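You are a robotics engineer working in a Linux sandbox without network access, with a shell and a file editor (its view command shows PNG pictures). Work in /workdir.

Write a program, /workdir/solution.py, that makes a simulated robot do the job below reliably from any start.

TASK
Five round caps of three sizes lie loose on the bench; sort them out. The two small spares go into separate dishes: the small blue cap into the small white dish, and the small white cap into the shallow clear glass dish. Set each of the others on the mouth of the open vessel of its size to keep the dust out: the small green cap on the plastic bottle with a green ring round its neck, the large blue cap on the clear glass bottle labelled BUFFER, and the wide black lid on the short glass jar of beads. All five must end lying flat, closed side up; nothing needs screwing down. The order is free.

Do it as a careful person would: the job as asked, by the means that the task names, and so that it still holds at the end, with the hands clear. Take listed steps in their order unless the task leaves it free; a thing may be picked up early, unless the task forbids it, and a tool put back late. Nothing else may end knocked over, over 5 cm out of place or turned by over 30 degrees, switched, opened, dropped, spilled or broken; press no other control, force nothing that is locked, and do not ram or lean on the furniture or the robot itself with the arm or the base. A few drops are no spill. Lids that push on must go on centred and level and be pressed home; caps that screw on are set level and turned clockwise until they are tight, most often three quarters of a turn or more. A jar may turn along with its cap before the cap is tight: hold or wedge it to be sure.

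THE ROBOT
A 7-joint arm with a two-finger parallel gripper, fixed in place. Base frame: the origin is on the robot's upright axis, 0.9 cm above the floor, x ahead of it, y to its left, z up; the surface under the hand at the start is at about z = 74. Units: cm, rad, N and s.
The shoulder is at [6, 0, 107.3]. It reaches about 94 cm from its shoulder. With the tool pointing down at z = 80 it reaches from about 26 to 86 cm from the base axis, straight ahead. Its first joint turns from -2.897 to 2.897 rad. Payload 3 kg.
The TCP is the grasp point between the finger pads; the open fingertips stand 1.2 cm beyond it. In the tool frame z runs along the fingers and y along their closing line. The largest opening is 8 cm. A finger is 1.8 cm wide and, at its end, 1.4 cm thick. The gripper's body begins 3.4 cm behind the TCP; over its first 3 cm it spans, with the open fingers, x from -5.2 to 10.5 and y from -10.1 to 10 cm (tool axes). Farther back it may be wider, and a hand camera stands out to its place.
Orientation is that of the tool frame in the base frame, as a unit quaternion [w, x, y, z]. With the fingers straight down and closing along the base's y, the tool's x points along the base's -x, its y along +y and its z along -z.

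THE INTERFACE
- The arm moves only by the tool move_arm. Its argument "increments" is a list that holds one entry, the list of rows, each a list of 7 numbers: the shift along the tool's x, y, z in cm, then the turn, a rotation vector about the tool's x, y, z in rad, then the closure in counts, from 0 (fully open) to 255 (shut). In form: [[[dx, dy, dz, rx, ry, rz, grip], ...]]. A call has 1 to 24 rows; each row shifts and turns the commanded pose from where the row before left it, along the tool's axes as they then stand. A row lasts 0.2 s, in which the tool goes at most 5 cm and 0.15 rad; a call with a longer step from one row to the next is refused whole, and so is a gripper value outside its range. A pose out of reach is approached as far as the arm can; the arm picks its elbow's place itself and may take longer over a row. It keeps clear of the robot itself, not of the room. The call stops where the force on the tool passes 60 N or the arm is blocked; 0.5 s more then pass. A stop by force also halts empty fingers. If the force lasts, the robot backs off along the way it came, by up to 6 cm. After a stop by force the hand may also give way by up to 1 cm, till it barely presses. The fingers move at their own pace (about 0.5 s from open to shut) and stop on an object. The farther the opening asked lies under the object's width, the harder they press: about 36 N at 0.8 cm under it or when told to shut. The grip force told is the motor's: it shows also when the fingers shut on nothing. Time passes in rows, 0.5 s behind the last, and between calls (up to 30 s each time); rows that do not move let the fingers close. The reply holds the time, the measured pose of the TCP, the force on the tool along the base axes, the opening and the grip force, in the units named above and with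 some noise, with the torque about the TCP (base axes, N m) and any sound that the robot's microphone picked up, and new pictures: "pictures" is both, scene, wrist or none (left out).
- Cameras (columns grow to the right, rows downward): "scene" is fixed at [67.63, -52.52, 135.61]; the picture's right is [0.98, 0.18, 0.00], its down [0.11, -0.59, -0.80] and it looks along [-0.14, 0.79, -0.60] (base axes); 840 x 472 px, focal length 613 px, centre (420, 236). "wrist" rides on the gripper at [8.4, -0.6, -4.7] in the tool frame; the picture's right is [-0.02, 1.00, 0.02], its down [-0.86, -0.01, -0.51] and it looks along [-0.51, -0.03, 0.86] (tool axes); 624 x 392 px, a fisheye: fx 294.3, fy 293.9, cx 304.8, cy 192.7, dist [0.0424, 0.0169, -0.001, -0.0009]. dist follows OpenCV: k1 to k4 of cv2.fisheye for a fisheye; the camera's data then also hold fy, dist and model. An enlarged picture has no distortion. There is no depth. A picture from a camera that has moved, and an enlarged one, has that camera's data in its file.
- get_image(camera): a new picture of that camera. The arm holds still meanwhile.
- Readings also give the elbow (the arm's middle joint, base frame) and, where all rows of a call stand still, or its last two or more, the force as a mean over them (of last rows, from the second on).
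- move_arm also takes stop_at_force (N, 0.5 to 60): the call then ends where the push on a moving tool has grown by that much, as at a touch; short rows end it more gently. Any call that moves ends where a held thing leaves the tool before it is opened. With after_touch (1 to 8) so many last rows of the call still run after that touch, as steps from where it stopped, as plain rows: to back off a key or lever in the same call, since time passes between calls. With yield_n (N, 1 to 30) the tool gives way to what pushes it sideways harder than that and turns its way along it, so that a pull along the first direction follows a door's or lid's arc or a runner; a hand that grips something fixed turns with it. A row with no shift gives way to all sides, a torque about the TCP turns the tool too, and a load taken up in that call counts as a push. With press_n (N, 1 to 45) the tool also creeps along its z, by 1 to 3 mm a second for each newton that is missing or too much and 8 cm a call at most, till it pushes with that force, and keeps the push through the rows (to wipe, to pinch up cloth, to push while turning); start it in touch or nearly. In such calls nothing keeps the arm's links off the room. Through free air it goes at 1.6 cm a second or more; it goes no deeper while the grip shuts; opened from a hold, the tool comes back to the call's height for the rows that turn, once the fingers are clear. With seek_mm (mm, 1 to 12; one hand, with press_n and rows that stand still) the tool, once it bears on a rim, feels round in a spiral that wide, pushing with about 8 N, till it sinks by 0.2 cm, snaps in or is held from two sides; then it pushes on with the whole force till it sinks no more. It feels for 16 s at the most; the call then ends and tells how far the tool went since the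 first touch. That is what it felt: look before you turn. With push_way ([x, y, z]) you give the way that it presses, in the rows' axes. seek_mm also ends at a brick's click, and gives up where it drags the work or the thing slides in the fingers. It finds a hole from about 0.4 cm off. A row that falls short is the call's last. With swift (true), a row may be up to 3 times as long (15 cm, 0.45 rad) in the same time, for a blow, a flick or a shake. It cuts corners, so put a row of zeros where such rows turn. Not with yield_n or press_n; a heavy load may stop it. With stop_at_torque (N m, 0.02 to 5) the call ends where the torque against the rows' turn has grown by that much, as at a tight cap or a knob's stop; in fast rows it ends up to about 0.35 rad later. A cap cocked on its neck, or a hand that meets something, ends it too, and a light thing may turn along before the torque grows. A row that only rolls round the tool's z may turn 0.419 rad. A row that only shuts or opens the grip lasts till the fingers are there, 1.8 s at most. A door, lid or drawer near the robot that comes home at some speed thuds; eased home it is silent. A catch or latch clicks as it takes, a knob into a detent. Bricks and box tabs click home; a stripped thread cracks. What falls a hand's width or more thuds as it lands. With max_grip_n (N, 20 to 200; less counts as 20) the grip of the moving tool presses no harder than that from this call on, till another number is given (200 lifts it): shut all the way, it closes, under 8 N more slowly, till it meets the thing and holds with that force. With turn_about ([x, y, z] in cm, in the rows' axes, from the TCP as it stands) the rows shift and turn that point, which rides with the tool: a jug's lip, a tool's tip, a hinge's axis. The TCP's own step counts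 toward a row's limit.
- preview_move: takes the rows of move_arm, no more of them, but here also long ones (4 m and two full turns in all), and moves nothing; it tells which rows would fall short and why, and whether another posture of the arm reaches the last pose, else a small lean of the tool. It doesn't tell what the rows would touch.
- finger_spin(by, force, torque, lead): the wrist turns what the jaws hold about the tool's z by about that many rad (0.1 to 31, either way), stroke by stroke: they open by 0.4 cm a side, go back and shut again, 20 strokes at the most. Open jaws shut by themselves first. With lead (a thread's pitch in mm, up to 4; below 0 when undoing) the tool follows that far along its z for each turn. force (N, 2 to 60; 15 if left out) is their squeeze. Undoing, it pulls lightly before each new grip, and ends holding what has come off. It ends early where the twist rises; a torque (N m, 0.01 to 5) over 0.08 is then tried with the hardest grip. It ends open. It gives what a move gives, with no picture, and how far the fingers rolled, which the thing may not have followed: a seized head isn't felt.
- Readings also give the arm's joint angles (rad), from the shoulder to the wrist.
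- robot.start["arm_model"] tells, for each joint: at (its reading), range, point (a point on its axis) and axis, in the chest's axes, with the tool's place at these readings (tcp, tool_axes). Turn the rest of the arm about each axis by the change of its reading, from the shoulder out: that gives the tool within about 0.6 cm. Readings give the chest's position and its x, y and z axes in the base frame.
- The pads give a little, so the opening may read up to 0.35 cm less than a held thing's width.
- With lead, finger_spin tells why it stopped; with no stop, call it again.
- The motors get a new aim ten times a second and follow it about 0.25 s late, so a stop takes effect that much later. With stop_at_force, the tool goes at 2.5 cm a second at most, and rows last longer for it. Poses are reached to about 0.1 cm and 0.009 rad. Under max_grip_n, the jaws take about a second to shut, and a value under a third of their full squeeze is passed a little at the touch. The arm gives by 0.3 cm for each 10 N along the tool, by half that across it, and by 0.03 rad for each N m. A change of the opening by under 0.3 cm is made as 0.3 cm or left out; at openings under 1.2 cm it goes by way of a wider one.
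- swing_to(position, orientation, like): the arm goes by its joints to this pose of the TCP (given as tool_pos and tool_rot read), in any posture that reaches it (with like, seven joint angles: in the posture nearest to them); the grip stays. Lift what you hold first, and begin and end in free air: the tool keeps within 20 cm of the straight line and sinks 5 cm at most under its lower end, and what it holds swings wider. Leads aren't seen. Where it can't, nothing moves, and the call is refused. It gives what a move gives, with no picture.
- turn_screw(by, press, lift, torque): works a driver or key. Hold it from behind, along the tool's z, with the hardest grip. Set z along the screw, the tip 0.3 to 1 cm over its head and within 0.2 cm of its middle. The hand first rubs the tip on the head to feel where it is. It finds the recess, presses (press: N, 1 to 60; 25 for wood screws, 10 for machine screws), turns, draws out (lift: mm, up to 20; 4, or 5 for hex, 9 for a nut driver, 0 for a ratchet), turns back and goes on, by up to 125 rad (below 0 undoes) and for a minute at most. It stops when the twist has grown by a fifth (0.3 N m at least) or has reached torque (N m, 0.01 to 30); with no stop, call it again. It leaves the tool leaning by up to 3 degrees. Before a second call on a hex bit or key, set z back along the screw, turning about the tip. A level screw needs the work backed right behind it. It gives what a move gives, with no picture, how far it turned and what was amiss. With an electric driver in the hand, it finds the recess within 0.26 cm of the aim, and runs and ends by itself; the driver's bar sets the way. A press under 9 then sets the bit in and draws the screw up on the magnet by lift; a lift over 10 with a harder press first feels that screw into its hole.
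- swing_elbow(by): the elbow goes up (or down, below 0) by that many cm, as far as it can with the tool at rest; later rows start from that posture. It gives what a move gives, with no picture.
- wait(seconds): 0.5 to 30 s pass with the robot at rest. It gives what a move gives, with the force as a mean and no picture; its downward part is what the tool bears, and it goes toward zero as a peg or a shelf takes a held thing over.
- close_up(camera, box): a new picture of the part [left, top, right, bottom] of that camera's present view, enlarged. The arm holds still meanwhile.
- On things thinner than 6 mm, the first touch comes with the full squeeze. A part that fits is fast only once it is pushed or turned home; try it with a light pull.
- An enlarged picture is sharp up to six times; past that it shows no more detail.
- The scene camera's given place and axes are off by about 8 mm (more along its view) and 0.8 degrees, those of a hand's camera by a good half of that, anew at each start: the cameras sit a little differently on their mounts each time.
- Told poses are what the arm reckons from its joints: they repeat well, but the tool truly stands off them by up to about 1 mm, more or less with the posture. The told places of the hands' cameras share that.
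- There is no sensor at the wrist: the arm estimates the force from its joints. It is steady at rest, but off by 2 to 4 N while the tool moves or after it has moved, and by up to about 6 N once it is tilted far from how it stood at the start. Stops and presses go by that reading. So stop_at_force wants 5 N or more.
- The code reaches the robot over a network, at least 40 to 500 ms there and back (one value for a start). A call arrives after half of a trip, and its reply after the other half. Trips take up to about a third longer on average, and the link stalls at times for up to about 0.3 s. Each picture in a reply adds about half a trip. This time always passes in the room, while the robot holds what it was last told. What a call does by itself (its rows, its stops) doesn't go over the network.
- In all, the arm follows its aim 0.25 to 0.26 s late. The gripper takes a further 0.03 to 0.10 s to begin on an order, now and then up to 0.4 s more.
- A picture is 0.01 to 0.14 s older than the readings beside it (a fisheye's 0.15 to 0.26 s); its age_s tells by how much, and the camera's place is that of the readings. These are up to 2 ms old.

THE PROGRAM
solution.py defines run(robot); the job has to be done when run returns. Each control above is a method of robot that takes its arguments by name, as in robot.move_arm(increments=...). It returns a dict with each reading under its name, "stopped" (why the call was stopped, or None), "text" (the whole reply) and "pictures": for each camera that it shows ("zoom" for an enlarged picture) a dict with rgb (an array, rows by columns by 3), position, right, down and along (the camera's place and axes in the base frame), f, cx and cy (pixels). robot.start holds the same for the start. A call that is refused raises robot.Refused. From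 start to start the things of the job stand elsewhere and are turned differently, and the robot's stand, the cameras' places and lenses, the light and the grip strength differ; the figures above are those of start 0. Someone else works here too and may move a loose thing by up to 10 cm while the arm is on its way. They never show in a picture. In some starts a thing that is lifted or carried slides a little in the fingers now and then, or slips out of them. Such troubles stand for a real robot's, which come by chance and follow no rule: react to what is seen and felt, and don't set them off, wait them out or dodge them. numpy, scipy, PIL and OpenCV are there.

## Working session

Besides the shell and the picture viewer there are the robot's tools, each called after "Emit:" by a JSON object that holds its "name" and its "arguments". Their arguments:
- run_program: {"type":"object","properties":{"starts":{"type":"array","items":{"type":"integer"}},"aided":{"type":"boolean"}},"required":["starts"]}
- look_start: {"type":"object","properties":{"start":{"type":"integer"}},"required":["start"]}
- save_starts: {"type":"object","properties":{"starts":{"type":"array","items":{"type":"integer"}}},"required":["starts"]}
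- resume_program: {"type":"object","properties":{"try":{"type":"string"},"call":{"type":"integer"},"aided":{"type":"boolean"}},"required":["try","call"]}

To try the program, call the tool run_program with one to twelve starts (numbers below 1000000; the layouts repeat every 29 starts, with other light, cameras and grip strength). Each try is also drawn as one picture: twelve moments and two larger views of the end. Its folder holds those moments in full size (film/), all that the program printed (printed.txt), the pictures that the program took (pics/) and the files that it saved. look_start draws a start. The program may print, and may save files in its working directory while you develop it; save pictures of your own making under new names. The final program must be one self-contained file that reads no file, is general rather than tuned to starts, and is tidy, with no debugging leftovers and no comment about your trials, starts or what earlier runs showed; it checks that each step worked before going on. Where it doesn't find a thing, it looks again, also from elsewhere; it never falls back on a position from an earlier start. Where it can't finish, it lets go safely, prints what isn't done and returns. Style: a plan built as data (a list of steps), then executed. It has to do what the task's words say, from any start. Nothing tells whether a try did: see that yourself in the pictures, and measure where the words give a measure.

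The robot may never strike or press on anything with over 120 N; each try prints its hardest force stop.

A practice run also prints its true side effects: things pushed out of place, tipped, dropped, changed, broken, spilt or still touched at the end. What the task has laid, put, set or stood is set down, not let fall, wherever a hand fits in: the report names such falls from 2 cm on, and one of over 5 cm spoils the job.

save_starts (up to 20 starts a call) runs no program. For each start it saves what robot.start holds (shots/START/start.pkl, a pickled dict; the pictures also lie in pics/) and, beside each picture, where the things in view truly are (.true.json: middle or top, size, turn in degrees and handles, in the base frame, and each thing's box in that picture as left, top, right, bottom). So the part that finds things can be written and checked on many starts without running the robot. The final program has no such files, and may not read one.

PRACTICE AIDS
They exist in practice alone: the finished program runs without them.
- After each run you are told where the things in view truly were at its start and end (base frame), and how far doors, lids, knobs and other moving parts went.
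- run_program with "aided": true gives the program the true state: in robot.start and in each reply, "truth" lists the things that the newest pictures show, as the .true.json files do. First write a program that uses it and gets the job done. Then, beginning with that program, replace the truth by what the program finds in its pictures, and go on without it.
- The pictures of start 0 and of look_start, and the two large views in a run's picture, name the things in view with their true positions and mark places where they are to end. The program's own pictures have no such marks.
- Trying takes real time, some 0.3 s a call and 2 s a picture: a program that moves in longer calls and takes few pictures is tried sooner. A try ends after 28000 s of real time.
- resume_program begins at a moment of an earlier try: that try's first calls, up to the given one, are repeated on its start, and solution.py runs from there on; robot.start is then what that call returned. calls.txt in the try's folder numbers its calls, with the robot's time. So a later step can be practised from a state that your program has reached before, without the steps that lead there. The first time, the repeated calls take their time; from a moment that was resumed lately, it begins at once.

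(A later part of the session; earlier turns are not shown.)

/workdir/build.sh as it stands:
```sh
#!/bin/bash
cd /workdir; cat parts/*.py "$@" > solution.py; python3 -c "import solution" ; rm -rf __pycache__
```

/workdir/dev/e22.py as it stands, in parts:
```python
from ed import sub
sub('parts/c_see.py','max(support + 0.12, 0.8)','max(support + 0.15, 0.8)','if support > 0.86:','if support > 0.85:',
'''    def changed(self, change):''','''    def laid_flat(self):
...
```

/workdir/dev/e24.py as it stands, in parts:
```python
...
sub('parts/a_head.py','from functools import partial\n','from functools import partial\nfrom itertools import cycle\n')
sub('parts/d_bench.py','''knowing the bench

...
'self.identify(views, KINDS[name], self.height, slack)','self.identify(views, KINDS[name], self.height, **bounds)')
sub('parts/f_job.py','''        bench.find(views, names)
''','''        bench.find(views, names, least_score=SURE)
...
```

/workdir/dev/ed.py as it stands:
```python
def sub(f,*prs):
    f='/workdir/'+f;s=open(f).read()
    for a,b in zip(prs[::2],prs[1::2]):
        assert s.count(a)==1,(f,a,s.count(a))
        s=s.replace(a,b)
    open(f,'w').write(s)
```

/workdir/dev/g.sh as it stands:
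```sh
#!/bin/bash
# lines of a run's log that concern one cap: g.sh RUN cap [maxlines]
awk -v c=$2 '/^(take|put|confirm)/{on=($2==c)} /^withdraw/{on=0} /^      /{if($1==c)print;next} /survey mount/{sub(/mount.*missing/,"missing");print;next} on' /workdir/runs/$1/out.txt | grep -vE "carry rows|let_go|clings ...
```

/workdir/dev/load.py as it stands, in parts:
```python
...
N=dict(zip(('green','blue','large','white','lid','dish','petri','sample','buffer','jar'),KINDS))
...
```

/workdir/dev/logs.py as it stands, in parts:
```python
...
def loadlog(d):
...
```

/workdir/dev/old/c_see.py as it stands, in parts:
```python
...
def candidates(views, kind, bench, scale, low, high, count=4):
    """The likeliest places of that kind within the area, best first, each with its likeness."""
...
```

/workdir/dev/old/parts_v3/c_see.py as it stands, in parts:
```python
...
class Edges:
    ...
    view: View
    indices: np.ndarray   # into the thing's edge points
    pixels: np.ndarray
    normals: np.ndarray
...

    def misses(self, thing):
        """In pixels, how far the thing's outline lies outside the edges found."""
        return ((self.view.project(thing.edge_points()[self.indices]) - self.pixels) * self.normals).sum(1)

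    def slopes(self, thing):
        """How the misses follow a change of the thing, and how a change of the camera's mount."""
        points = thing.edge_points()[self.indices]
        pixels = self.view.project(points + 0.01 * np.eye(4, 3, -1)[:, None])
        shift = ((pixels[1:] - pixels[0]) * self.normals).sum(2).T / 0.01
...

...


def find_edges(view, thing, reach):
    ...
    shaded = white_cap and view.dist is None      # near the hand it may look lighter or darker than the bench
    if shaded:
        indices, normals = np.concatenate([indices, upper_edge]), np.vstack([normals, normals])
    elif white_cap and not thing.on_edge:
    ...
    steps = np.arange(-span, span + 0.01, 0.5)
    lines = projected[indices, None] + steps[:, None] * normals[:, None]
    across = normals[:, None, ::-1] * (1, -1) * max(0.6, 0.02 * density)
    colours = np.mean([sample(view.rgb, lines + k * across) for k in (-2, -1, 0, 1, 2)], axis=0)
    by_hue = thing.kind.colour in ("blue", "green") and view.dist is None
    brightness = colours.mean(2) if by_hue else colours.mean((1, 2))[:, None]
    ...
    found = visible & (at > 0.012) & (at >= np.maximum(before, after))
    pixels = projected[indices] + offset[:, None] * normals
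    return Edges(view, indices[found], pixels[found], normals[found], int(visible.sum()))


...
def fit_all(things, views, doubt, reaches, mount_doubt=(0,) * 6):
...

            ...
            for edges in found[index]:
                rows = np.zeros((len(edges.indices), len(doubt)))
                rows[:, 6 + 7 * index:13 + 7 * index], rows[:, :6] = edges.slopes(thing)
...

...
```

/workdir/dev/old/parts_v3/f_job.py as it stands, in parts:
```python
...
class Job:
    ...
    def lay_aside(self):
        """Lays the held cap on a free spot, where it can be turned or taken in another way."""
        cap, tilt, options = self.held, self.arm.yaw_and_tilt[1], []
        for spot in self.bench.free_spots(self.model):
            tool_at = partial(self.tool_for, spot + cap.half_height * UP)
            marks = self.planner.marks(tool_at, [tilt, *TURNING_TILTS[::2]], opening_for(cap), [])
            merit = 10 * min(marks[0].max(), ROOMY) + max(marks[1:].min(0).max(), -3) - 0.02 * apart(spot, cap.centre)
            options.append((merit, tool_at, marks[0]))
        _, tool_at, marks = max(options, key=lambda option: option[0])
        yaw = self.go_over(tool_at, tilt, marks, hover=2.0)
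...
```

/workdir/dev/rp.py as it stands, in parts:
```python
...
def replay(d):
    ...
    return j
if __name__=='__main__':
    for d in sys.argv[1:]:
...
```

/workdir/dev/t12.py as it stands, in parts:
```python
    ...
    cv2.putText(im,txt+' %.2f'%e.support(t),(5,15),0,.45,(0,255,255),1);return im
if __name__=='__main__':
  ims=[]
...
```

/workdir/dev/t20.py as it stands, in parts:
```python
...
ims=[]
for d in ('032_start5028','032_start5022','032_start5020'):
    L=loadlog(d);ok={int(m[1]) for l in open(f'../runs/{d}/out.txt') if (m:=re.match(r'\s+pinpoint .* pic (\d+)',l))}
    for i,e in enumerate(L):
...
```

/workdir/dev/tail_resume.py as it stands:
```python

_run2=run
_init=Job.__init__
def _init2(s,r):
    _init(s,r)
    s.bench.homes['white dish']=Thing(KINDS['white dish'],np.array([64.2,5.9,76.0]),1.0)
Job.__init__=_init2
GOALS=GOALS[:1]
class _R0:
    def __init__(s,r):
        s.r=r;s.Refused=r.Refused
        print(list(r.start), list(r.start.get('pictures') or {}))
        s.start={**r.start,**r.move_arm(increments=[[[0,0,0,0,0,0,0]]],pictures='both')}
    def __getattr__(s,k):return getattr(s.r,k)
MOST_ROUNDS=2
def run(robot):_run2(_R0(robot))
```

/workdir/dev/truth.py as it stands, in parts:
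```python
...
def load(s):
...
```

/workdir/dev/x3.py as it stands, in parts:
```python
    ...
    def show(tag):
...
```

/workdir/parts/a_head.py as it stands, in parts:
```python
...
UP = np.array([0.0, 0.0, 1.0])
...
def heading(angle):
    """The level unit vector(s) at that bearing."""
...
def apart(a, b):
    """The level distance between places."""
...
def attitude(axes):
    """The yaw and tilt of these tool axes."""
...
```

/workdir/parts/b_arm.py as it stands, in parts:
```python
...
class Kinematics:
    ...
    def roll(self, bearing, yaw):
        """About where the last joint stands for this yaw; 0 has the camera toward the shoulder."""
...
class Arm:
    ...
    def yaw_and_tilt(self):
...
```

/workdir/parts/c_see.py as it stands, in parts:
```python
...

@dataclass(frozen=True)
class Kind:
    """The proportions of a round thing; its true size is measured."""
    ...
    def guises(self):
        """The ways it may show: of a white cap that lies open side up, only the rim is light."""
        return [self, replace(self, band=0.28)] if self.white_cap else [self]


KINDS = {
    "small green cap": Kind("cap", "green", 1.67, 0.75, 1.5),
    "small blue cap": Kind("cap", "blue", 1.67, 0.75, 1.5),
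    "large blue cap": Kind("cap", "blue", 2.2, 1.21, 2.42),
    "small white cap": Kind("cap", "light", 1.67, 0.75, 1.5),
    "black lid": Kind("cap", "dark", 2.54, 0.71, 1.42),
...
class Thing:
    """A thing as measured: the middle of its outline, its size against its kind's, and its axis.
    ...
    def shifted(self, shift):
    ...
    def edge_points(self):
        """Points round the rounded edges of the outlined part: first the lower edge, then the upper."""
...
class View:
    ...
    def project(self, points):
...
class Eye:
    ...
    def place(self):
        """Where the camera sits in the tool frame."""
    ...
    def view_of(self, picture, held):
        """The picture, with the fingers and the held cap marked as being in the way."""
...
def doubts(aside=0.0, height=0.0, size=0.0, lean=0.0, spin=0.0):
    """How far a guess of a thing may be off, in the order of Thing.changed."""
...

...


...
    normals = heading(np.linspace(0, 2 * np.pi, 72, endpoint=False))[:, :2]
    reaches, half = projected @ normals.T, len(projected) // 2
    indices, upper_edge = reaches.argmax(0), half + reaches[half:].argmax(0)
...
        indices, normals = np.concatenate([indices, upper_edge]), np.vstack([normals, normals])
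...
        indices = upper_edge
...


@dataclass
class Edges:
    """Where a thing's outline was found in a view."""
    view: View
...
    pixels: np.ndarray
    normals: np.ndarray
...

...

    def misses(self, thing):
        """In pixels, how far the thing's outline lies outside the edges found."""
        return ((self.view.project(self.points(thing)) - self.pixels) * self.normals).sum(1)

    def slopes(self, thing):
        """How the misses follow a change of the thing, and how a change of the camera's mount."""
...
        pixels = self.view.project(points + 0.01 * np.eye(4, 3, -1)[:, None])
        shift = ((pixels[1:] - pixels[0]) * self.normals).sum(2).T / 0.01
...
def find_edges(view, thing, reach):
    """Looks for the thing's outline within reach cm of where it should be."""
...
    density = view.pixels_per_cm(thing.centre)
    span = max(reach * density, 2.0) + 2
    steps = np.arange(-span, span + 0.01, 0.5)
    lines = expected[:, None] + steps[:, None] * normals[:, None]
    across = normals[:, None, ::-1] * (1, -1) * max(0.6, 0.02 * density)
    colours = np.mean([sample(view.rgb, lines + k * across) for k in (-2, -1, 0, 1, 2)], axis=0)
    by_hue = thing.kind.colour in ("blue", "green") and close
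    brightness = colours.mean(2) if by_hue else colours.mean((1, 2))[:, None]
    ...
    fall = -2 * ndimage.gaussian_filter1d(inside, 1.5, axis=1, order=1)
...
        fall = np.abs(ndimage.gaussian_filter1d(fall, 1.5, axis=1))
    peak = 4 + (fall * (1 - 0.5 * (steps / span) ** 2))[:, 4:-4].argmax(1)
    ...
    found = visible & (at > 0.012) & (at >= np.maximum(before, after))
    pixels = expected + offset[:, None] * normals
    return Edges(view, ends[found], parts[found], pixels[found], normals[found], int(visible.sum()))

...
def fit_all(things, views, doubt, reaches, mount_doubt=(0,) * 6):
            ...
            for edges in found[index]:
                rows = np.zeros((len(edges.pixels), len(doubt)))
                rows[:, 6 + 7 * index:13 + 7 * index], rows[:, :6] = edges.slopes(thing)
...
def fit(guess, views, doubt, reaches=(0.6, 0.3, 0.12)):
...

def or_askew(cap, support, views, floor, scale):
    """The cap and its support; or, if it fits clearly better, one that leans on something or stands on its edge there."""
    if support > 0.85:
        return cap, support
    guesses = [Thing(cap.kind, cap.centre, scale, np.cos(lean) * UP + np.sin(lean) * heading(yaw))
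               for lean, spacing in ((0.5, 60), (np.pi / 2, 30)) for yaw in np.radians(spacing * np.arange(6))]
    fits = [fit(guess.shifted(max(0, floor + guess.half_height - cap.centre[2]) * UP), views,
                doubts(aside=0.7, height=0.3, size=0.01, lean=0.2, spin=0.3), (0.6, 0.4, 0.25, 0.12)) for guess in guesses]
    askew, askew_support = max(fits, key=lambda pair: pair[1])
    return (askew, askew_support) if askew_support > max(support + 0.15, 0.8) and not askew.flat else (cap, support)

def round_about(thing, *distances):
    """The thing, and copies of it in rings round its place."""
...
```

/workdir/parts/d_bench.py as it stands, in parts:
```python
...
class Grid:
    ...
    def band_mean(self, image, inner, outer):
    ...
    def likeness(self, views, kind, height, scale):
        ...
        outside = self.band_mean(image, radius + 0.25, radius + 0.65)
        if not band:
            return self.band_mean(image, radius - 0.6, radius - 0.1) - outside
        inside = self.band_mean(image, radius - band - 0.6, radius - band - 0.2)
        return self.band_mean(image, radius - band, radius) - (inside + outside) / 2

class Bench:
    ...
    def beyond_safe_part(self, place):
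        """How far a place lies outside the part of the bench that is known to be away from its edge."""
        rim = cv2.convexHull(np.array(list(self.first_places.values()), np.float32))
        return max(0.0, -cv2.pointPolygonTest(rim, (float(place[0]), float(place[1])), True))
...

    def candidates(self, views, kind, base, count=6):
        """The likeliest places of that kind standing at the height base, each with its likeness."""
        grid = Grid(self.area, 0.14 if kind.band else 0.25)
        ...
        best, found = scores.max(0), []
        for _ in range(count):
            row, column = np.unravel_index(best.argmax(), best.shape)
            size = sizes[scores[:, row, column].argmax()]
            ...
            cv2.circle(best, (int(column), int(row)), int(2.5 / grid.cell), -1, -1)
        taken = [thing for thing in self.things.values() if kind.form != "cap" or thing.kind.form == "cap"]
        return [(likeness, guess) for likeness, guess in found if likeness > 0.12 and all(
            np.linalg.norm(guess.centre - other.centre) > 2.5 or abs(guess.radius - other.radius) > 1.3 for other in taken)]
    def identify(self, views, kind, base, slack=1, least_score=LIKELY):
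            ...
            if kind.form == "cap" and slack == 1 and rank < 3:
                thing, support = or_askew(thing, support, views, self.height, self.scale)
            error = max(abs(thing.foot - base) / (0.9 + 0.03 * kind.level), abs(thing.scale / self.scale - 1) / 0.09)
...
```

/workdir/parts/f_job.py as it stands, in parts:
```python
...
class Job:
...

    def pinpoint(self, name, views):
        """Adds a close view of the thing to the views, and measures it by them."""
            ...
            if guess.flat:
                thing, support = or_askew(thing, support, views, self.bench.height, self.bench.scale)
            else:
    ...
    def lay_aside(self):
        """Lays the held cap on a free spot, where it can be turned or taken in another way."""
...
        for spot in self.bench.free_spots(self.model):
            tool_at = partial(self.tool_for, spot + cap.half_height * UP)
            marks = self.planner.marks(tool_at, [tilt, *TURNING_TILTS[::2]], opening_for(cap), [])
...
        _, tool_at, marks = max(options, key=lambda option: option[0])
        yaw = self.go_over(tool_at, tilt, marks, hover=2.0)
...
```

View /workdir/dev/m1.png

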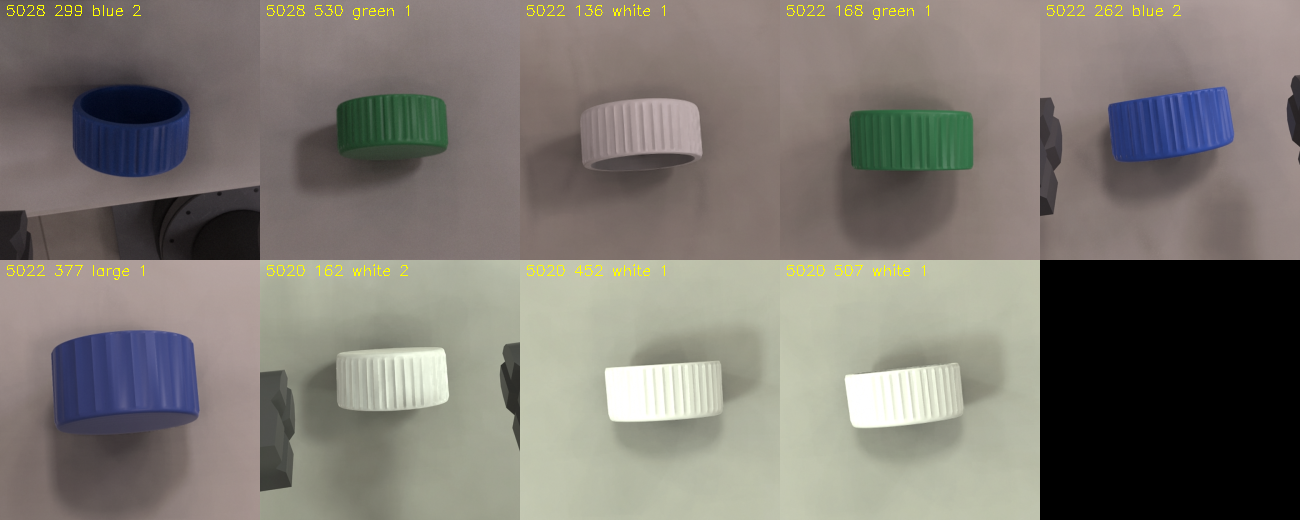

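```bash
cd /workdir && python3 - <<'E'
import sys; sys.path.insert(0,'dev')
from ed import sub
sub('parts/c_see.py',
'''@dataclass
class Edges:''','''def between(points, ends, parts):
    """For each pair of indices, the point that part of the way from the first to the second."""
    return points[ends[:, 0]] + parts[:, None] * (points[ends[:, 1]] - points[ends[:, 0]])


def outline(projected, thing, close):
    """Where to look along the outline of a thing's projected edge points: ends and parts (see between), and normals."""
    if thing.on_edge:      # its outline has corners, so the places are spread by length rather than by direction
        hull = cv2.convexHull(projected.astype(np.float32), returnPoints=False).ravel()
        ends = np.column_stack([hull, np.roll(hull, -1)])
        sides = projected[ends[:, 1]] - projected[ends[:, 0]]
        lengths = np.linalg.norm(sides, axis=1) + 1e-9
        along = np.interp(np.arange(72) / 72 * lengths.sum(), np.append(0, lengths.cumsum()), np.arange(len(hull) + 1))
        side = along.astype(int)
        return ends[side], along - side, sides[side, ::-1] * (1, -1) / lengths[side, None]
    normals = heading(np.linspace(0, 2 * np.pi, 72, endpoint=False))[:, :2]
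    reaches, half = projected @ normals.T, len(projected) // 2
    indices, upper_edge = reaches.argmax(0), half + reaches[half:].argmax(0)
    if thing.kind.white_cap and close:
        indices, normals = np.concatenate([indices, upper_edge]), np.vstack([normals, normals])
    elif thing.kind.white_cap:
        indices = upper_edge
    return np.column_stack([indices, indices]), np.zeros(len(indices)), normals


@dataclass
class Edges:''',
'''    indices: np.ndarray   # into the thing's edge points
''','''    ends: np.ndarray      # between which of the thing's edge points
    parts: np.ndarray
''',
'''    def misses(self, thing):''','''    def points(self, thing):
        return between(thing.edge_points(), self.ends, self.parts)

    def misses(self, thing):''',
'''self.view.project(thing.edge_points()[self.indices])''','''self.view.project(self.points(thing))''',
'''        points = thing.edge_points()[self.indices]
''','''        points = self.points(thing)
''',
'''    normals = heading(np.linspace(0, 2 * np.pi, 72, endpoint=False))[:, :2]
    projected = view.project(thing.edge_points())
    reaches, half = projected @ normals.T, len(projected) // 2
    indices, upper_edge = reaches.argmax(0), half + reaches[half:].argmax(0)
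    shaded = thing.kind.white_cap and view.dist is None      # near the hand it may look lighter or darker than the bench
    if shaded:
        indices, normals = np.concatenate([indices, upper_edge]), np.vstack([normals, normals])
    elif thing.kind.white_cap and not thing.on_edge:
        indices = upper_edge
''','''    projected, close = view.project(thing.edge_points()), view.dist is None
    ends, parts, normals = outline(projected, thing, close)
    expected = between(projected, ends, parts)
''',
'''projected[indices, None] + steps''','''expected[:, None] + steps''',
'''("blue", "green") and view.dist is None''','''("blue", "green") and close''',
'''    if shaded:
        fall''','''    if thing.kind.white_cap and close:      # near the hand it may look lighter or darker than the bench
        fall''',
'''projected[indices] + offset''','''expected + offset''',
'''Edges(view, indices[found], pixels''','''Edges(view, ends[found], parts[found], pixels''',
'''len(edges.indices)''','''len(edges.pixels)''')
sub('parts/f_job.py',
'''        cap, tilt, options = self.held, self.arm.yaw_and_tilt[1], []
''','''        cap, (yaw, tilt), options = self.held, self.arm.yaw_and_tilt, []
''',
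'''            merit = 10 * min(marks[0].max(), ROOMY) + max(marks[1:].min(0).max(), -3) - 0.02 * apart(spot, cap.centre)
            options.append((merit, tool_at, marks[0]))
''','''            laying, turning = marks[0], marks[1:].min(0)
            if cap.on_edge:      # it can only be turned with the camera on its open side
                turning = np.roll(turning, len(YAWS) // 2 if lean_toward(cap, yaw) > 0 else 0)
                laying = np.minimum(laying, np.maximum(turning, 2 * TIGHT))
            merit = 10 * min(laying.max(), ROOMY) + max(turning.max(), -3) - 0.02 * apart(spot, cap.centre)
            options.append((merit, tool_at, laying))
''')
E
cd dev; cat > t21.py <<'E'
exec(open('t12.py').read().split("if __name__")[0])
d='032_start'+sys.argv[1];L=loadlog(d);txt=open(f'../runs/{d}/out.txt').read()
h,s=map(float,re.search(r'bench ([\d.]+) scale ([\d.]+)',txt).groups())
out=[]
for i,e in enumerate(L):
    if e['tag'].startswith('pinpoint') and e['T'][n:=e['tag'].split()[1]]['tilt'] in range(80,100):
        v=view_of(e);g=Thing(KINDS[N[n]],np.array(e['T'][n]['centre'])+np.random.default_rng(i).normal(0,1,3)*(.25,.25,.08),s,heading(attitude(e['tool'][1])[0]))
        t,u=best_fit(round_about(g,.7),[v],doubts(.5,.15,.03,.05,.2));out.append('%d%s %.2f/%.2f'%(i,n[0],u,apart(t.centre,np.array(e['T'][n]['centre']))))
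print(len(out),'zooms; poor:',[o for o in out if float(o.split()[1][:4])<.85 or float(o.split('/')[1])>.2])
idx=[i for i,e in enumerate(L) if e['tag'].startswith('survey')];runs=np.split(idx,np.where(np.diff(idx)>1)[0]+1)
c=np.array([t['centre'][:2] for n,t in L[-1]['T'].items() if n in N])
for r in runs[1:int(sys.argv[2])]:
    r=r[-21:];V=[view_of(L[i]) for i in r];b=Bench(np.array([c.min(0)-25,c.max(0)+35]),h+30);b.height,b.scale=h,s;o=''
    for n in ('green','blue','large','white','lid'):
        b.find(V,[N[n]]);t=b.things.get(N[n]);T=L[r[-1]]['T'][n]
        if t is None:
            o+=f' | {n} MISSING {T["centre"]} {T["tilt"]}'
            for k,(l,g) in enumerate(b.candidates(V,KINDS[N[n]],h,12)):
                if apart(g.centre,np.array(T['centre']))<2.5:
                    f,u=or_askew(*fit(g,V,doubts(.5,.4,.04)),V,h,s);o+=' (rank %d like %.2f sup %.2f lean %.0f)'%(k,l,u,np.degrees(f.lean))
        else:o+=' | %s %.1f %.0f/%d'%(n,np.linalg.norm(t.centre-T['centre']),np.degrees(t.lean),T['tilt'])
    print(d[-4:],r[0],o,flush=True)
E
(python3 t21.py 5028 5 > o1.txt; python3 t21.py 5020 5 >> o1.txt) & python3 t21.py 5022 6 > o2.txt; wait; cat o1.txt o2.txt
```

```text
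59 zooms; poor: ['375g 0.83/0.07', '453b 0.83/0.05', '563b 0.83/0.10', '578b 0.99/0.21']
5028 110  | green 0.1 0/0 | blue 0.1 88/88 | large 0.1 0/0 | white 0.1 0/0 | lid 0.1 0/0
5028 269  | green MISSING [29.3, 58.9, 77.3] 90 (rank 0 like 0.45 sup 0.25 lean 0) | blue 0.2 0/180 | large 0.1 0/0 | white 0.1 0/0 | lid 0.1 0/0
5028 321  | green 0.1 89/90 | blue 0.1 90/89 | large 0.1 0/0 | white 0.1 0/0 | lid 0.1 0/0
5028 424  | green 0.2 0/180 | blue 0.1 85/89 | large MISSING [48.5, 52.4, 88.2] 0 | white 0.1 0/0 | lid MISSING [66.4, 38.3, 84.3] 0
12 zooms; poor: ['185l 0.83/0.06', '186l 0.81/0.05', '445w 0.83/0.03', '452w 0.82/0.10']
5020 118  | green 0.2 0/0 | blue 0.1 0/0 | large 0.1 90/90 | white MISSING [24.6, 61.3, 76.4] 90 (rank 4 like 0.33 sup 0.94 lean 90) | lid 0.1 0/0
5020 273  | green 0.1 0/0 | blue 0.1 0/0 | large 0.1 0/180 | white MISSING [24.6, 61.3, 76.4] 90 | lid 0.1 0/0
5020 325  | green 0.1 0/0 | blue 0.1 0/0 | large 0.2 0/180 | white MISSING [24.6, 61.3, 76.4] 90 (rank 0 like 0.37 sup 0.46 lean 0) | lid 0.1 0/0
5020 423  | green MISSING [38.8, 71.7, 89.4] 0 | blue 0.1 0/0 | large MISSING [47.5, 58.5, 87.2] 0 | white MISSING [24.6, 61.3, 76.4] 90 (rank 5 like 0.31 sup 0.96 lean 90) | lid MISSING [56.9, 41.7, 83.3] 0 (rank 10 like 0.19 sup 0.83 lean 0)
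66 zooms; poor: ['129w 0.83/0.14', '136w 0.00/0.40', '166g 0.26/0.89', '421g 0.82/0.05', '428g 0.82/0.08', '435g 0.83/0.11', '449g 0.83/0.08', '521b 0.81/0.10', '542w 0.83/0.14', '570w 0.81/0.12', '634l 0.81/0.09', '649g 0.83/0.14', '662g 0.83/0.03', '676g 0.83/0.14', '683g 0.83/0.10', '690g 0.83/0.09', '691g 0.83/0.15', '792g 0.83/0.14']
5022 84  | green 18.5 89/0 | blue 0.2 0/180 | large 1.3 90/0 | white 0.1 90/90 | lid 0.2 0/180
5022 232  | green 0.1 90/90 | blue 0.2 0/180 | large 1.6 0/90 | white MISSING [20.7, 53.0, 86.3] 90 (rank 4 like 0.34 sup 0.91 lean 90) | lid 0.1 0/180
5022 326  | green 0.9 0/90 | blue 1.4 90/180 | large 1.6 0/90 | white MISSING [20.7, 53.0, 86.3] 90 (rank 9 like 0.29 sup 0.86 lean 90) | lid 0.1 0/180
5022 399  | green 0.7 0/90 | blue 0.1 90/90 | large 0.1 90/90 | white MISSING [20.7, 53.0, 86.3] 90 (rank 8 like 0.30 sup 0.31 lean 0) | lid MISSING [71.0, 22.2, 94.1] 0
5022 498  | green 0.1 89/90 | blue 0.1 90/90 | large 0.1 90/90 | white MISSING [20.7, 53.0, 86.3] 90 (rank 3 like 0.36 sup 0.94 lean 90) | lid MISSING [71.0, 22.2, 94.1] 0 (rank 3 like 0.20 sup 0.45 lean 0)
```

```bash
cd /workdir && python3 - <<'E'
import sys; sys.path.insert(0,'dev')
from ed import sub
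sub('parts/c_see.py',
'''def or_askew(cap, support, views, floor, scale):
    """The cap and its support; or, if it fits clearly better, one that leans on something or stands on its edge there."""''',
'''def or_askew(cap, support, views, place, floor, scale):
    """The cap and its support; or, if it fits clearly better, one that leans or stands on its edge near that place."""''',
'''    guesses = [Thing(cap.kind, cap.centre, scale,''','''    guesses = [Thing(cap.kind, place, scale,''',
'''    fits = [fit(guess.shifted(max(0, floor + guess.half_height - cap.centre[2]) * UP), views,
                doubts(aside=0.7, height=0.3, size=0.01, lean=0.2, spin=0.3), (0.6, 0.4, 0.25, 0.12)) for guess in guesses]
''','''    doubt, reaches = doubts(aside=0.7, height=0.3, size=0.01, lean=0.2, spin=0.3), (1.2, 0.8, 0.6, 0.4, 0.25, 0.12)
    fits = [fit(guess.shifted(max(0, floor + guess.half_height - place[2]) * UP), views, doubt, reaches) for guess in guesses]
''')
sub('parts/d_bench.py',
'''or_askew(thing, support, views, self.height''','''or_askew(thing, support, views, guess.centre, self.height''',
'''        if not band:
            return self.band_mean(image, radius - 0.6, radius - 0.1) - outside
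''','''        if not band:
            core = 0.7 * self.band_mean(image, -1, 0.8) if kind.white_cap else 0      # on its edge it fills no more
            return np.maximum(self.band_mean(image, radius - 0.6, radius - 0.1), core) - outside
''',
'''    def candidates(self, views, kind, base, count=6):
        """The likeliest places of that kind standing at the height base, each with its likeness."""''',
'''    def candidates(self, views, kind, base, count=6):
        """The likeliest places of that kind at the height base, each with its likeness; those far off rank lower."""''',
'''        for _ in range(count):
            row, column''','''        for _ in range(4 * count):
            row, column''',
'''        taken = [thing for''','''        found.sort(key=lambda pair: 0.007 * self.beyond_safe_part(pair[1].centre) - pair[0])
        taken = [thing for''',
'''for likeness, guess in found if likeness''','''for likeness, guess in found[:count] if likeness''',
'''        rim = cv2.convexHull(np.array(list''','''        if not self.first_places:
            return 0.0
        rim = cv2.convexHull(np.array(list''')
sub('parts/f_job.py','''or_askew(thing, support, views, self.bench.height''','''or_askew(thing, support, views, guess.centre, self.bench.height''')
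sub('dev/t21.py',"V,h,s);o+=","V,g.centre,h,s);o+=","h,s;o=''","h,s;b.first_places={n:np.array(t['centre'][:2]) for n,t in L[0]['T'].items() if n in N};o=''",
"<.85 or","<.78 or","        b.find(V,[N[n]]);","        if L[r[-1]]['T'][n]['centre'][2]>h+5:continue\n        b.find(V,[N[n]]);")
E
cd dev; (python3 t21.py 5028 5 > o1.txt; python3 t21.py 5020 5 >> o1.txt) & python3 t21.py 5022 6 > o2.txt; wait; cat o1.txt o2.txt; grep -nE "pic 1(3[3-6]|6[4-8])\b" ../runs/032_start5022/out.txt | cut -c1-170
```

```text
59 zooms; poor: ['578b 0.99/0.21']
5028 110  | green 0.1 0/0 | blue 0.1 88/88 | large 0.1 0/0 | white 0.1 0/0 | lid 0.1 0/0
5028 269  | green 0.1 88/90 | blue 0.2 0/180 | large 0.1 0/0 | white 0.1 0/0 | lid 0.1 0/0
5028 321  | green 0.1 89/90 | blue 0.1 89/89 | large 0.1 0/0 | white 0.1 0/0 | lid 0.1 0/0
5028 424  | green 0.2 0/180 | blue 0.1 87/89 | white 0.1 0/0
12 zooms; poor: []
5020 118  | green 0.2 0/0 | blue 0.1 0/0 | large 0.1 90/90 | white 0.1 90/90 | lid 0.1 0/0
5020 273  | green 0.1 0/0 | blue 0.1 0/0 | large 0.1 0/180 | white MISSING [24.6, 61.3, 76.4] 90 (rank 7 like 0.25 sup 0.97 lean 90) | lid 0.1 0/0
5020 325  | green 0.1 0/0 | blue 0.1 0/0 | large 0.2 0/180 | white MISSING [24.6, 61.3, 76.4] 90 (rank 0 like 0.37 sup 0.46 lean 0) | lid 0.1 0/0
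5020 423  | blue 0.1 0/0 | white 0.1 90/90
66 zooms; poor: ['136w 0.00/0.40', '166g 0.26/0.89']
5022 84  | green 18.5 89/0 | blue 0.2 0/180 | large 1.3 90/0 | white 0.1 90/90 | lid 0.2 0/180
5022 232  | green 0.1 90/90 | blue 0.2 0/180 | large 1.6 0/90 | white 0.1 90/90 | lid 0.1 0/180
5022 326  | green 0.1 90/90 | blue 1.5 36/180 | large 1.6 0/90 | white 0.1 89/90 | lid 0.1 0/180
5022 399  | green 0.7 0/90 | blue 0.1 90/90 | large 0.1 90/90 | white MISSING [20.7, 53.0, 86.3] 90 (rank 3 like 0.30 sup 0.27 lean 0) (rank 5 like 0.30 sup 0.31 lean 0) (rank 10 like 0.25 sup 0.05 lean 0)
5022 498  | green 0.1 89/90 | blue 0.1 90/90 | large 0.1 90/90 | white 0.1 90/90
152:   check_grip white [20.85 52.51 87.73] s=1.122 lean=89.5 err [-11.85  22.21] z 1.53 tilt 90 local [-0.32  0.03  1.46] w 3.57 sup 0.80 pic 133
206:tip_over  | t=1161 call 726 pic 164
214:   pinpoint green [25.79 42.91 86.18] s=1.113 lean=89.5 err [-0.11 -0.19] z -0.12 tilt 90 sup [0.89] pic 166 hollow 1.80
```

```bash
cd /workdir && python3 - <<'E'
s=open('parts/c_see.py').read()
a=s.index('def or_askew(');b=s.index('def round_about')
s=s[:a]+'''def overall_support(thing, views):
    """The thing's mean support in the views that have it in sight."""
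    found = [find_edges(view, thing, 0.12) for view in views]
    return sum(edges.support(thing) * edges.sought for edges in found) / max(sum(edges.sought for edges in found), 1)


def or_askew(cap, support, views, place, floor, scale):
    """The cap and its support; or, if it fits clearly better, one that leans or stands on its edge near that place."""
    best, to_beat = (cap, support), overall_support(cap, views) + 0.15
    doubt, reaches = doubts(aside=0.7, height=0.3, size=0.01, lean=0.2, spin=0.3), (1.2, 0.8, 0.6, 0.4, 0.25, 0.12)
    for lean, spacing, first in ((np.pi / 2, 30, 0), (np.pi / 2, 30, 2), (0.5, 60, 2)):
        for yaw in np.radians(spacing * np.arange(6)):
            if to_beat > 0.95:
                return best
            guess = Thing(cap.kind, place, scale, np.cos(lean) * UP + np.sin(lean) * heading(yaw))
            askew, support = fit(guess.shifted(max(0, floor + guess.half_height - place[2]) * UP), views, doubt, reaches[first:])
            if support > 0.8 and not askew.flat and (overall := overall_support(askew, views)) > to_beat:
                best, to_beat = (askew, support), overall
    return best


'''+s[b:]
open('parts/c_see.py','w').write(s)
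import sys; sys.path.insert(0,'dev')
from ed import sub
sub('dev/t21.py',"%.0f/%d'%(n,","%.0f/%d o%.2f'%(n,","np.degrees(t.lean),T['tilt'])","np.degrees(t.lean),T['tilt'],overall_support(t,V))","lean %.0f)'%(k,l,u,np.degrees(f.lean))","lean %.0f off %s)'%(k,l,u,np.degrees(f.lean),g.centre-T['centre'])")
E
cd dev; (python3 t21.py 5028 5 > o1.txt; python3 t21.py 5020 7 >> o1.txt) & python3 t21.py 5022 7 > o2.txt; wait; cat o1.txt o2.txt
```

```text
59 zooms; poor: ['578b 0.99/0.21']
5028 110  | green 0.1 0/0 o0.80 | blue 0.1 88/88 o0.87 | large 0.1 0/0 o0.87 | white 0.1 0/0 o0.97 | lid 0.1 0/0 o0.93
5028 269  | green 0.1 90/90 o0.80 | blue 0.2 0/180 o0.83 | large 0.1 0/0 o0.87 | white 0.1 0/0 o0.96 | lid 0.1 0/0 o0.95
5028 321  | green 0.1 89/90 o0.83 | blue 0.1 89/89 o0.83 | large 0.1 0/0 o0.88 | white 0.1 0/0 o0.97 | lid 0.1 0/0 o0.92
5028 424  | green 0.2 0/180 o0.85 | blue 0.1 89/89 o0.77 | white 0.1 0/0 o0.96
12 zooms; poor: []
5020 118  | green 0.2 0/0 o0.85 | blue 0.1 0/0 o0.79 | large 0.1 90/90 o0.87 | white 0.1 90/90 o0.80 | lid 0.1 0/0 o0.93
5020 273  | green 0.1 0/0 o0.81 | blue 0.1 0/0 o0.78 | large 0.1 0/180 o0.88 | white MISSING [24.6, 61.3, 76.4] 90 (rank 7 like 0.25 sup 0.96 lean 90 off [-0.6  -0.55 -0.95]) | lid 0.1 0/0 o0.90
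5020 325  | green 0.1 0/0 o0.85 | blue 0.1 0/0 o0.67 | large 0.2 0/180 o0.91 | white 0.1 90/90 o0.83 | lid 0.1 0/0 o0.96
5020 423  | blue 0.1 0/0 o0.65 | white 0.1 90/90 o0.79
5020 478  | blue 0.1 0/0 o0.69 | white 0.1 89/89 o0.80
66 zooms; poor: ['136w 0.00/0.40', '166g 0.26/0.89']
5022 84  | green 18.5 89/0 o0.82 | blue 0.2 0/180 o0.76 | large 1.3 90/0 o0.92 | white 0.1 90/90 o0.79 | lid 0.2 0/180 o0.88
5022 232  | green 0.1 90/90 o0.89 | blue 0.2 0/180 o0.80 | large 1.6 0/90 o0.90 | white 0.1 89/90 o0.73 | lid 0.1 0/180 o0.92
5022 326  | green 0.1 90/90 o0.87 | blue MISSING [60.9, 6.5, 85.2] 180 (rank 0 like 0.46 sup 0.57 lean 0 off [-0.65  0.15 -0.02]) | large 1.6 0/90 o0.90 | white 0.1 89/90 o0.69 | lid 0.1 0/180 o0.89
5022 399  | green 0.1 90/90 o0.94 | blue 0.1 90/90 o0.88 | large 0.1 90/90 o0.90 | white MISSING [20.7, 53.0, 86.3] 90 (rank 3 like 0.30 sup 0.27 lean 0 off [-0.2  -1.1  -1.12]) (rank 5 like 0.30 sup 0.31 lean 0 off [-0.95  1.65 -1.12]) (rank 10 like 0.25 sup 0.05 lean 0 off [ 1.55  1.9  -1.12])
5022 498  | green 0.1 89/90 o0.87 | blue 0.1 90/90 o0.78 | large 0.1 90/90 o0.91 | white 0.1 90/90 o0.74
5022 611  | green 0.1 89/90 o0.89 | blue 0.1 0/0 o0.72 | large 0.1 90/90 o0.94 | white 0.1 89/90 o0.72
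```

```bash
cd /workdir && python3 - <<'E'
import sys; sys.path.insert(0,'dev')
from ed import sub
sub('parts/c_see.py',
'''        """The ways it may show: of a white cap that lies open side up, only the rim is light."""
        return [self, replace(self, band=0.28)] if self.white_cap else [self]
''','''        """The ways in which it may show."""
        yield self
        if self.form == "cap":      # standing on its edge
            yield replace(self, level=self.radius)
        if self.white_cap:          # open side up, only its rim is light
            yield replace(self, band=0.28)
''')
E
./build.sh; cd dev; (python3 t21.py 5028 5 > o1.txt; python3 t21.py 5020 7 >> o1.txt) & python3 t21.py 5022 7 > o2.txt; wait; cat o1.txt o2.txt | sed 's/ o0\.[0-9]*//g'; ls ../shots | tr '\n' ' '
```

```text
59 zooms; poor: ['578b 0.99/0.21']
5028 110  | green 0.1 0/0 | blue 0.1 88/88 | large 0.1 0/0 | white 0.1 0/0 | lid 0.1 0/0
5028 269  | green 0.1 90/90 | blue 0.2 0/180 | large 0.1 0/0 | white 0.1 0/0 | lid 0.1 0/0
5028 321  | green 0.1 89/90 | blue 0.1 89/89 | large 0.1 0/0 | white 0.1 0/0 | lid 0.1 0/0
5028 424  | green 0.2 0/180 | blue 0.1 87/89 | white 0.1 0/0
12 zooms; poor: []
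5020 118  | green 0.2 0/0 | blue 0.1 0/0 | large 0.1 90/90 | white 0.1 90/90 | lid 0.1 0/0
5020 273  | green 0.1 0/0 | blue 0.1 0/0 | large 0.1 0/180 | white MISSING [24.6, 61.3, 76.4] 90 | lid 0.1 0/0
5020 325  | green 0.1 0/0 | blue 0.1 0/0 | large 0.2 0/180 | white 0.1 90/90 | lid 0.1 0/0
5020 423  | blue 0.1 0/0 | white 0.1 90/90
5020 478  | blue 0.1 0/0 | white 0.1 89/89
66 zooms; poor: ['136w 0.00/0.40', '166g 0.26/0.89']
5022 84  | green 18.5 89/0 | blue 0.2 0/180 | large 1.3 90/0 | white 0.1 90/90 | lid 0.2 0/180
5022 232  | green 0.1 90/90 | blue 0.2 0/180 | large 1.6 0/90 | white 0.1 89/90 | lid 0.1 0/180
5022 326  | green 0.1 89/90 | blue 1.4 90/180 | large 1.6 0/90 | white 0.1 89/90 | lid 0.1 0/180
5022 399  | green 0.1 90/90 | blue 0.1 90/90 | large 0.1 90/90 | white MISSING [20.7, 53.0, 86.3] 90 (rank 0 like 0.39 sup 0.27 lean 0 off [ 0.05  0.9  -1.12]) (rank 8 like 0.26 sup 0.08 lean 0 off [ 0.55 -1.6  -1.12])
5022 498  | green 0.1 89/90 | blue 0.1 90/90 | large 0.1 90/90 | white 0.1 90/90
5022 611  | green 0.1 89/90 | blue 0.1 0/0 | large 0.1 90/90 | white 0.1 89/90
0 1 10 1015 1016 1017 11 12 13 14 15 16 17 18 19 2 20 2007 21 22 23 24 25 26 27 28 29 3 30 3031 31 4 4003 4019 5 5018 5028 58 59 6 60 7 8 9 
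```

Emit:
{"name": "save_starts", "arguments": {"starts": [5017,5019,5020,5021,5022,5023,5024,5025,5026,5027,4018,4019,4020,4021,4022,4024,4025,4026]}}

```text
shots/5017: start.pkl, pics/000_scene.true.json, pics/000_wrist.true.json
shots/5019: start.pkl, pics/000_scene.true.json, pics/000_wrist.true.json
shots/5020: start.pkl, pics/000_scene.true.json, pics/000_wrist.true.json
shots/5021: start.pkl, pics/000_scene.true.json, pics/000_wrist.true.json
shots/5022: start.pkl, pics/000_scene.true.json, pics/000_wrist.true.json
shots/5023: start.pkl, pics/000_scene.true.json, pics/000_wrist.true.json
shots/5024: start.pkl, pics/000_scene.true.json, pics/000_wrist.true.json
shots/5025: start.pkl, pics/000_scene.true.json, pics/000_wrist.true.json
shots/5026: start.pkl, pics/000_scene.true.json, pics/000_wrist.true.json
shots/5027: start.pkl, pics/000_scene.true.json, pics/000_wrist.true.json
shots/4018: start.pkl, pics/000_scene.true.json, pics/000_wrist.true.json
shots/4019: start.pkl, pics/000_scene.true.json, pics/000_wrist.true.json
shots/4020: start.pkl, pics/000_scene.true.json, pics/000_wrist.true.json
shots/4021: start.pkl, pics/000_scene.true.json, pics/000_wrist.true.json
shots/4022: start.pkl, pics/000_scene.true.json, pics/000_wrist.true.json
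shots/4024: start.pkl, pics/000_scene.true.json, pics/000_wrist.true.json
shots/4025: start.pkl, pics/000_scene.true.json, pics/000_wrist.true.json
shots/4026: start.pkl, pics/000_scene.true.json, pics/000_wrist.true.json
```

```bash
cd /workdir/dev && cat > rp4.py <<'E'
import resource,time
exec(open('rp.py').read().split("if __name__=='__main__'")[0])
for d in sys.argv[1:]:
    t=time.time();j=replay(d);V=j.find_bench();b=j.bench;b.find(V,list(KINDS),least_score=SURE);b.adjust(V)
    T=json.load(open(f'../shots/{d.split("start")[1]}/pics/000_scene.true.json'));T=T if isinstance(T,list) else T['things'];P=np.array([x['centre'] for x in T if 'centre' in x])
    print(d,'missing',[n for n in KINDS if n not in b.things],'askew',[n for n,x in b.things.items() if not x.flat],'maxerr %.2f'%max(apart(P,x.centre).min() for x in b.things.values()),'%.0fs %.0fMB'%(time.time()-t,resource.getrusage(0).ru_maxrss/1e3),flush=True);del V,j
E
python3 rp4.py 030_start50{17,18,19,20,21,22,23,24,25,26} > o1.txt 2>&1 & python3 rp4.py 030_start50{27,28} 025_start40{18,19,20,21,22} 027_start40{24,25,26} > o2.txt 2>&1; wait; cat o1.txt o2.txt
```

```text
030_start5017 missing [] askew [] maxerr 0.19 33s 265MB
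030_start5018 missing [] askew [] maxerr 0.07 31s 273MB
030_start5019 missing [] askew [] maxerr 0.07 32s 273MB
030_start5020 missing [] askew [] maxerr 0.11 34s 273MB
030_start5021 missing [] askew [] maxerr 0.11 34s 278MB
030_start5022 missing [] askew [] maxerr 0.17 35s 288MB
030_start5023 missing [] askew [] maxerr 0.13 41s 294MB
030_start5024 missing [] askew [] maxerr 0.12 30s 294MB
030_start5025 missing [] askew [] maxerr 0.12 30s 294MB
030_start5026 missing [] askew [] maxerr 0.11 31s 294MB
030_start5027 missing [] askew [] maxerr 0.12 31s 265MB
030_start5028 missing [] askew [] maxerr 0.14 34s 273MB
025_start4018 missing [] askew [] maxerr 0.14 34s 273MB
025_start4019 missing ['bead jar'] askew [] maxerr 0.09 36s 285MB
025_start4020 missing [] askew [] maxerr 0.19 36s 285MB
025_start4021 missing [] askew [] maxerr 0.21 38s 285MB
025_start4022 missing [] askew [] maxerr 0.13 32s 285MB
027_start4024 missing [] askew [] maxerr 0.19 30s 285MB
027_start4025 missing [] askew [] maxerr 0.15 32s 285MB
027_start4026 missing [] askew [] maxerr 0.19 31s 285MB
```

```bash
cd /workdir && grep -n -m1 close_up runs/025_start4019/calls.txt runs/025_start4018/calls.txt; sed -n 140,162p runs/030_start5028/calls.txt | tr '\n' ';'; python3 - <<'E'
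import sys; sys.path.insert(0,'dev')
from ed import sub
sub('dev/tail_resume.py',"s.bench.homes['white dish']=Thing(KINDS['white dish'],np.array([64.2,5.9,76.0]),1.0)",
"""f=s.bench.note_places
    def g():f();s.bench.first_places['small white cap']=np.array([23.7,57.5])
    s.bench.note_places=g""","GOALS=GOALS[:1]","GOALS=GOALS[1:2]")
E
./build.sh dev/tail.py dev/tail_resume.py
```

```text
runs/025_start4019/calls.txt:180:180 244.3 s close_up
runs/025_start4018/calls.txt:94:94 126.3 s close_up
140 192.0 s wait;141 192.0 s close_up;142 194.1 s move_arm;143 195.1 s move_arm;144 196.4 s move_arm;145 197.6 s move_arm;146 198.7 s wait;147 198.8 s close_up;148 199.0 s preview_move;149 200.2 s move_arm;150 201.0 s move_arm;151 202.1 s wait;152 203.9 s move_arm;153 205.6 s move_arm;154 205.7 s preview_move;155 210.9 s move_arm;156 212.0 s wait;157 212.0 s get_image;158 212.2 s preview_move;159 214.1 s move_arm;160 215.2 s wait;161 215.3 s get_image;162 215.4 s preview_move;
```

Emit:
{"name": "resume_program", "arguments": {"try": "030_start5028", "call": 157, "aided": true}}

```text
start 5028: the program ran to its end; ended at 731 s after 394 calls; force stops 0; side effects: none; picture: runs/034_start5028/film.png
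truly, at the start (base frame, cm): bottle cap middle [57.6, 34.2, 76.4], turned -84.0 degrees; weighing dish middle [69.9, 24.9, 76.7], turned -21.0 degrees; bottle cap middle [23.7, 57.5, 76.4], turned -57.0 degrees; petri dish middle [15.1, 77.0, 76.3], turned 141.0 degrees; bottle cap middle [35.7, 54.7, 76.4], turned -1.0 degrees; sample bottle middle [27.1, 74.2, 83.1], turned 37.0 degrees; cap middle [38.5, 44.9, 76.9], turned -5.0 degrees; lab bottle middle [48.4, 52.4, 82.0], turned -41.0 degrees; jar lid middle [52.7, 45.0, 76.3], turned -84.0 degrees; bead jar middle [66.4, 38.3, 80.0], turned -70.0 degrees
truly, at the end (base frame, cm): bottle cap middle [26.1, 54.5, 76.4], turned 102.0 degrees; petri dish middle [15.1, 77.0, 76.3], turned 141.0 degrees; bottle cap middle [35.7, 54.7, 76.4], turned -1.0 degrees; sample bottle middle [27.1, 74.2, 83.1], turned 37.0 degrees; cap middle [38.5, 44.9, 76.9], turned -5.0 degrees; lab bottle middle [48.4, 52.4, 82.0], turned -41.0 degrees; jar lid middle [52.7, 45.0, 76.3], turned -84.0 degrees
truly, parts that move: top bench drawer slides from 0 (shut) to 446 (open) mm: 0 at the start, 0 to 0 on the way, 0 at the end; stirrer plate stir dial turns from 0 (shut) to 180 (open) degrees: 0 at the start, 0 to 0 on the way, 0 at the end; stirrer plate heat dial turns from 270 (shut) to 0 (open) degrees: 270 at the start, 270 to 270 on the way, 270 at the end; dial turns from 0 (shut) to 355 (open) degrees: 0 at the start, 0 to 0 on the way, 0 at the end; left glassware cupboard door turns from 0 (shut) to 108 (open) degrees: 0 at the start, 0 to 0 on the way, 0 at the end; second bench drawer slides from 0 (shut) to 446 (open) mm: 0 at the start, 0 to 0 on the way, 0 at the end; third bench drawer slides from 0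 (shut) to 446 (open) mm: 0 at the start, 0 to 0 on the way, 0 at the end
['stopped', 'text', 'clock', 'tool_pos', 'tool_rot', 'ft_force', 'torque', 'width', 'grip_force', 'joint angles', 'elbow', 'chest position', 'chest axes', 'taken', 'truth', 'pictures', 'arm_model'] ['wrist']
Step 'take small white cap' failed: the small white cap is no longer where it was seen
Step 'take small white cap' failed: stopped in row 12: the held thing left the tool; the commanded pose is now the measured one
Not done: the small white cap is not on or in the glass dish
```

```bash
cd /workdir && ./build.sh; dev/g.sh 034_start5028 white 60 | grep -vE "STOP.*force|feel" | cut -c1-135; cd dev; python3 - <<'E'
exec(open('t12.py').read().split("if __name__")[0])
L=loadlog('034_start5028');ims=[]
for i,e in enumerate(L):
    if e['cam']=='zoom':
        im=cv2.resize(e['pic']['rgb'][...,::-1],(220,220),interpolation=cv2.INTER_AREA);cv2.putText(im,f'{i} {e["tag"]}',(5,15),0,.45,(0,255,255),1);ims.append(im)
while len(ims)%6:ims.append(ims[0]*0)
cv2.imwrite('m1.png',np.vstack([np.hstack(ims[i:i+6]) for i in range(0,len(ims),6)]))
E
```

```text
 survey missing []
 white [18.95 55.93 76.4 ] s=1.057 lean=0.0 err [ 0.05 -0.07] z 0.00 tilt 180
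take white petri | t=293 call 86 pic 24
 approach bite 1.40 tilt 20 mark 1.55 None shift [0. 0. 0.]
 pinpoint white [19.01 55.96 76.36] s=1.004 lean=0.0 err [ 0.11 -0.04] z -0.04 tilt 180 sup [0.97] pic 25 hollow 7.02
 approach bite 1.40 tilt 20 mark 1.55 lay_aside shift None
 pinpoint white [19.02 55.96 76.36] s=1.006 lean=0.0 err [ 0.12 -0.04] z -0.04 tilt 180 sup [0.96] pic 27 hollow 7.10
 pinpoint white [19.02 55.96 76.16] s=1.013 lean=0.0 err [ 0.12 -0.04] z -0.24 tilt 180 sup [0.97 0.45] pic 28 hollow 8.54
 check_grip white [19.08 55.93 78.45] s=1.013 lean=0.1 err [ 0.18 -0.07] z 0.05 tilt 180 local [-0.18 0.04 0.76] w 3.28 sup 0.97 pic 29
lay_aside | t=355 call 111 pic 30
 check_grip white [24.71 57.06 77.94] s=1.013 lean=0.4 err [ 0.11 -0.04] z 0.04 tilt 180 local [-0.17 0.03 0.74] w 3.28 sup 0.99 pic 31
 approach bite 1.69 tilt 53 mark 1.47 tip_over shift None
 pinpoint white [24.61 57.26 76.36] s=0.944 lean=0.0 err [0.01 0.06] z -0.04 tilt 180 sup [0.75] pic 34 hollow 4.15
 pinpoint white [24.58 57.12 76.51] s=0.888 lean=0.0 err [-0.02 -0.08] z 0.11 tilt 180 sup [0.77 0.89] pic 35 hollow 6.34
 check_grip white [24.59 57.05 78.47] s=0.888 lean=0.0 err [-0.01 -0.05] z 0.17 tilt 180 local [-0.64 0.04 0.98] w 3.2 sup 0.85 pic 36
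tip_over | t=407 call 145 pic 37
 approach bite 1.48 tilt 53 mark 1.47 tip_over shift None
 pinpoint white [23.92 56.42 77.14] s=0.883 lean=87.6 err [ 0.32 -0.18] z -0.16 tilt 89 sup [0.71] pic 39 hollow 1.13
Step 'take small white cap' failed: the small white cap is no longer where it was seen
 survey missing []
 white [23.66 56.59 77.36] s=1.002 lean=89.1 err [ 0.06 -0.01] z 0.06 tilt 89
take white petri | t=635 call 336 pic 83
 approach bite 1.40 tilt 20 mark 1.56 lay_aside shift None
 pinpoint white [23.65 56.61 77.37] s=1.009 lean=89.1 err [0.05 0.01] z 0.07 tilt 89 sup [0.99] pic 84 hollow 0.20
 pinpoint white [23.64 56.64 77.44] s=1.002 lean=89.0 err [0.04 0.04] z 0.14 tilt 89 sup [0.97 0.94] pic 85 hollow 0.43
 check_grip white [23.66 56.6 79.47] s=1.002 lean=89.0 err [ 0.06 -0. ] z 0.07 tilt 89 local [-0.3 0.02 1.29] w 3.2 sup 0.95 pic 86
lay_aside | t=670 call 354 pic 87
 check_grip white [26.73 54.94 78.87] s=1.002 lean=88.8 err [ 0.13 -0.06] z 0.17 tilt 89 local [-0.24 0.08 1.28] w 3.2 sup 0.84 pic 88
 approach bite 1.67 tilt 53 mark 1.47 tip_over shift None
 pinpoint white [26.63 54.96 77.35] s=1.019 lean=89.2 err [ 0.03 -0.14] z 0.05 tilt 90 sup [0.97] pic 91 hollow 0.97
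 pinpoint white [26.67 54.98 77.1 ] s=1.020 lean=89.7 err [ 0.07 -0.12] z -0.20 tilt 90 sup [0.96 0.94] pic 92 hollow 0.28
 check_grip white [26.68 54.91 79.12] s=1.020 lean=89.7 err [-0.02 0.01] z -0.18 tilt 90 local [-0.21 -0.01 0.62] w 3.28 sup 0.84 pic 9
tip_over | t=720 call 387 pic 94
 STOP stopped in row 12: the held thing left the tool; the commanded pose is now the measured one [26.43, 54.72, 80.75] [-0.7, 0.6, -0.
Step 'take small white cap' failed: stopped in row 12: the held thing left the tool; the commanded pose is now the measured one
```

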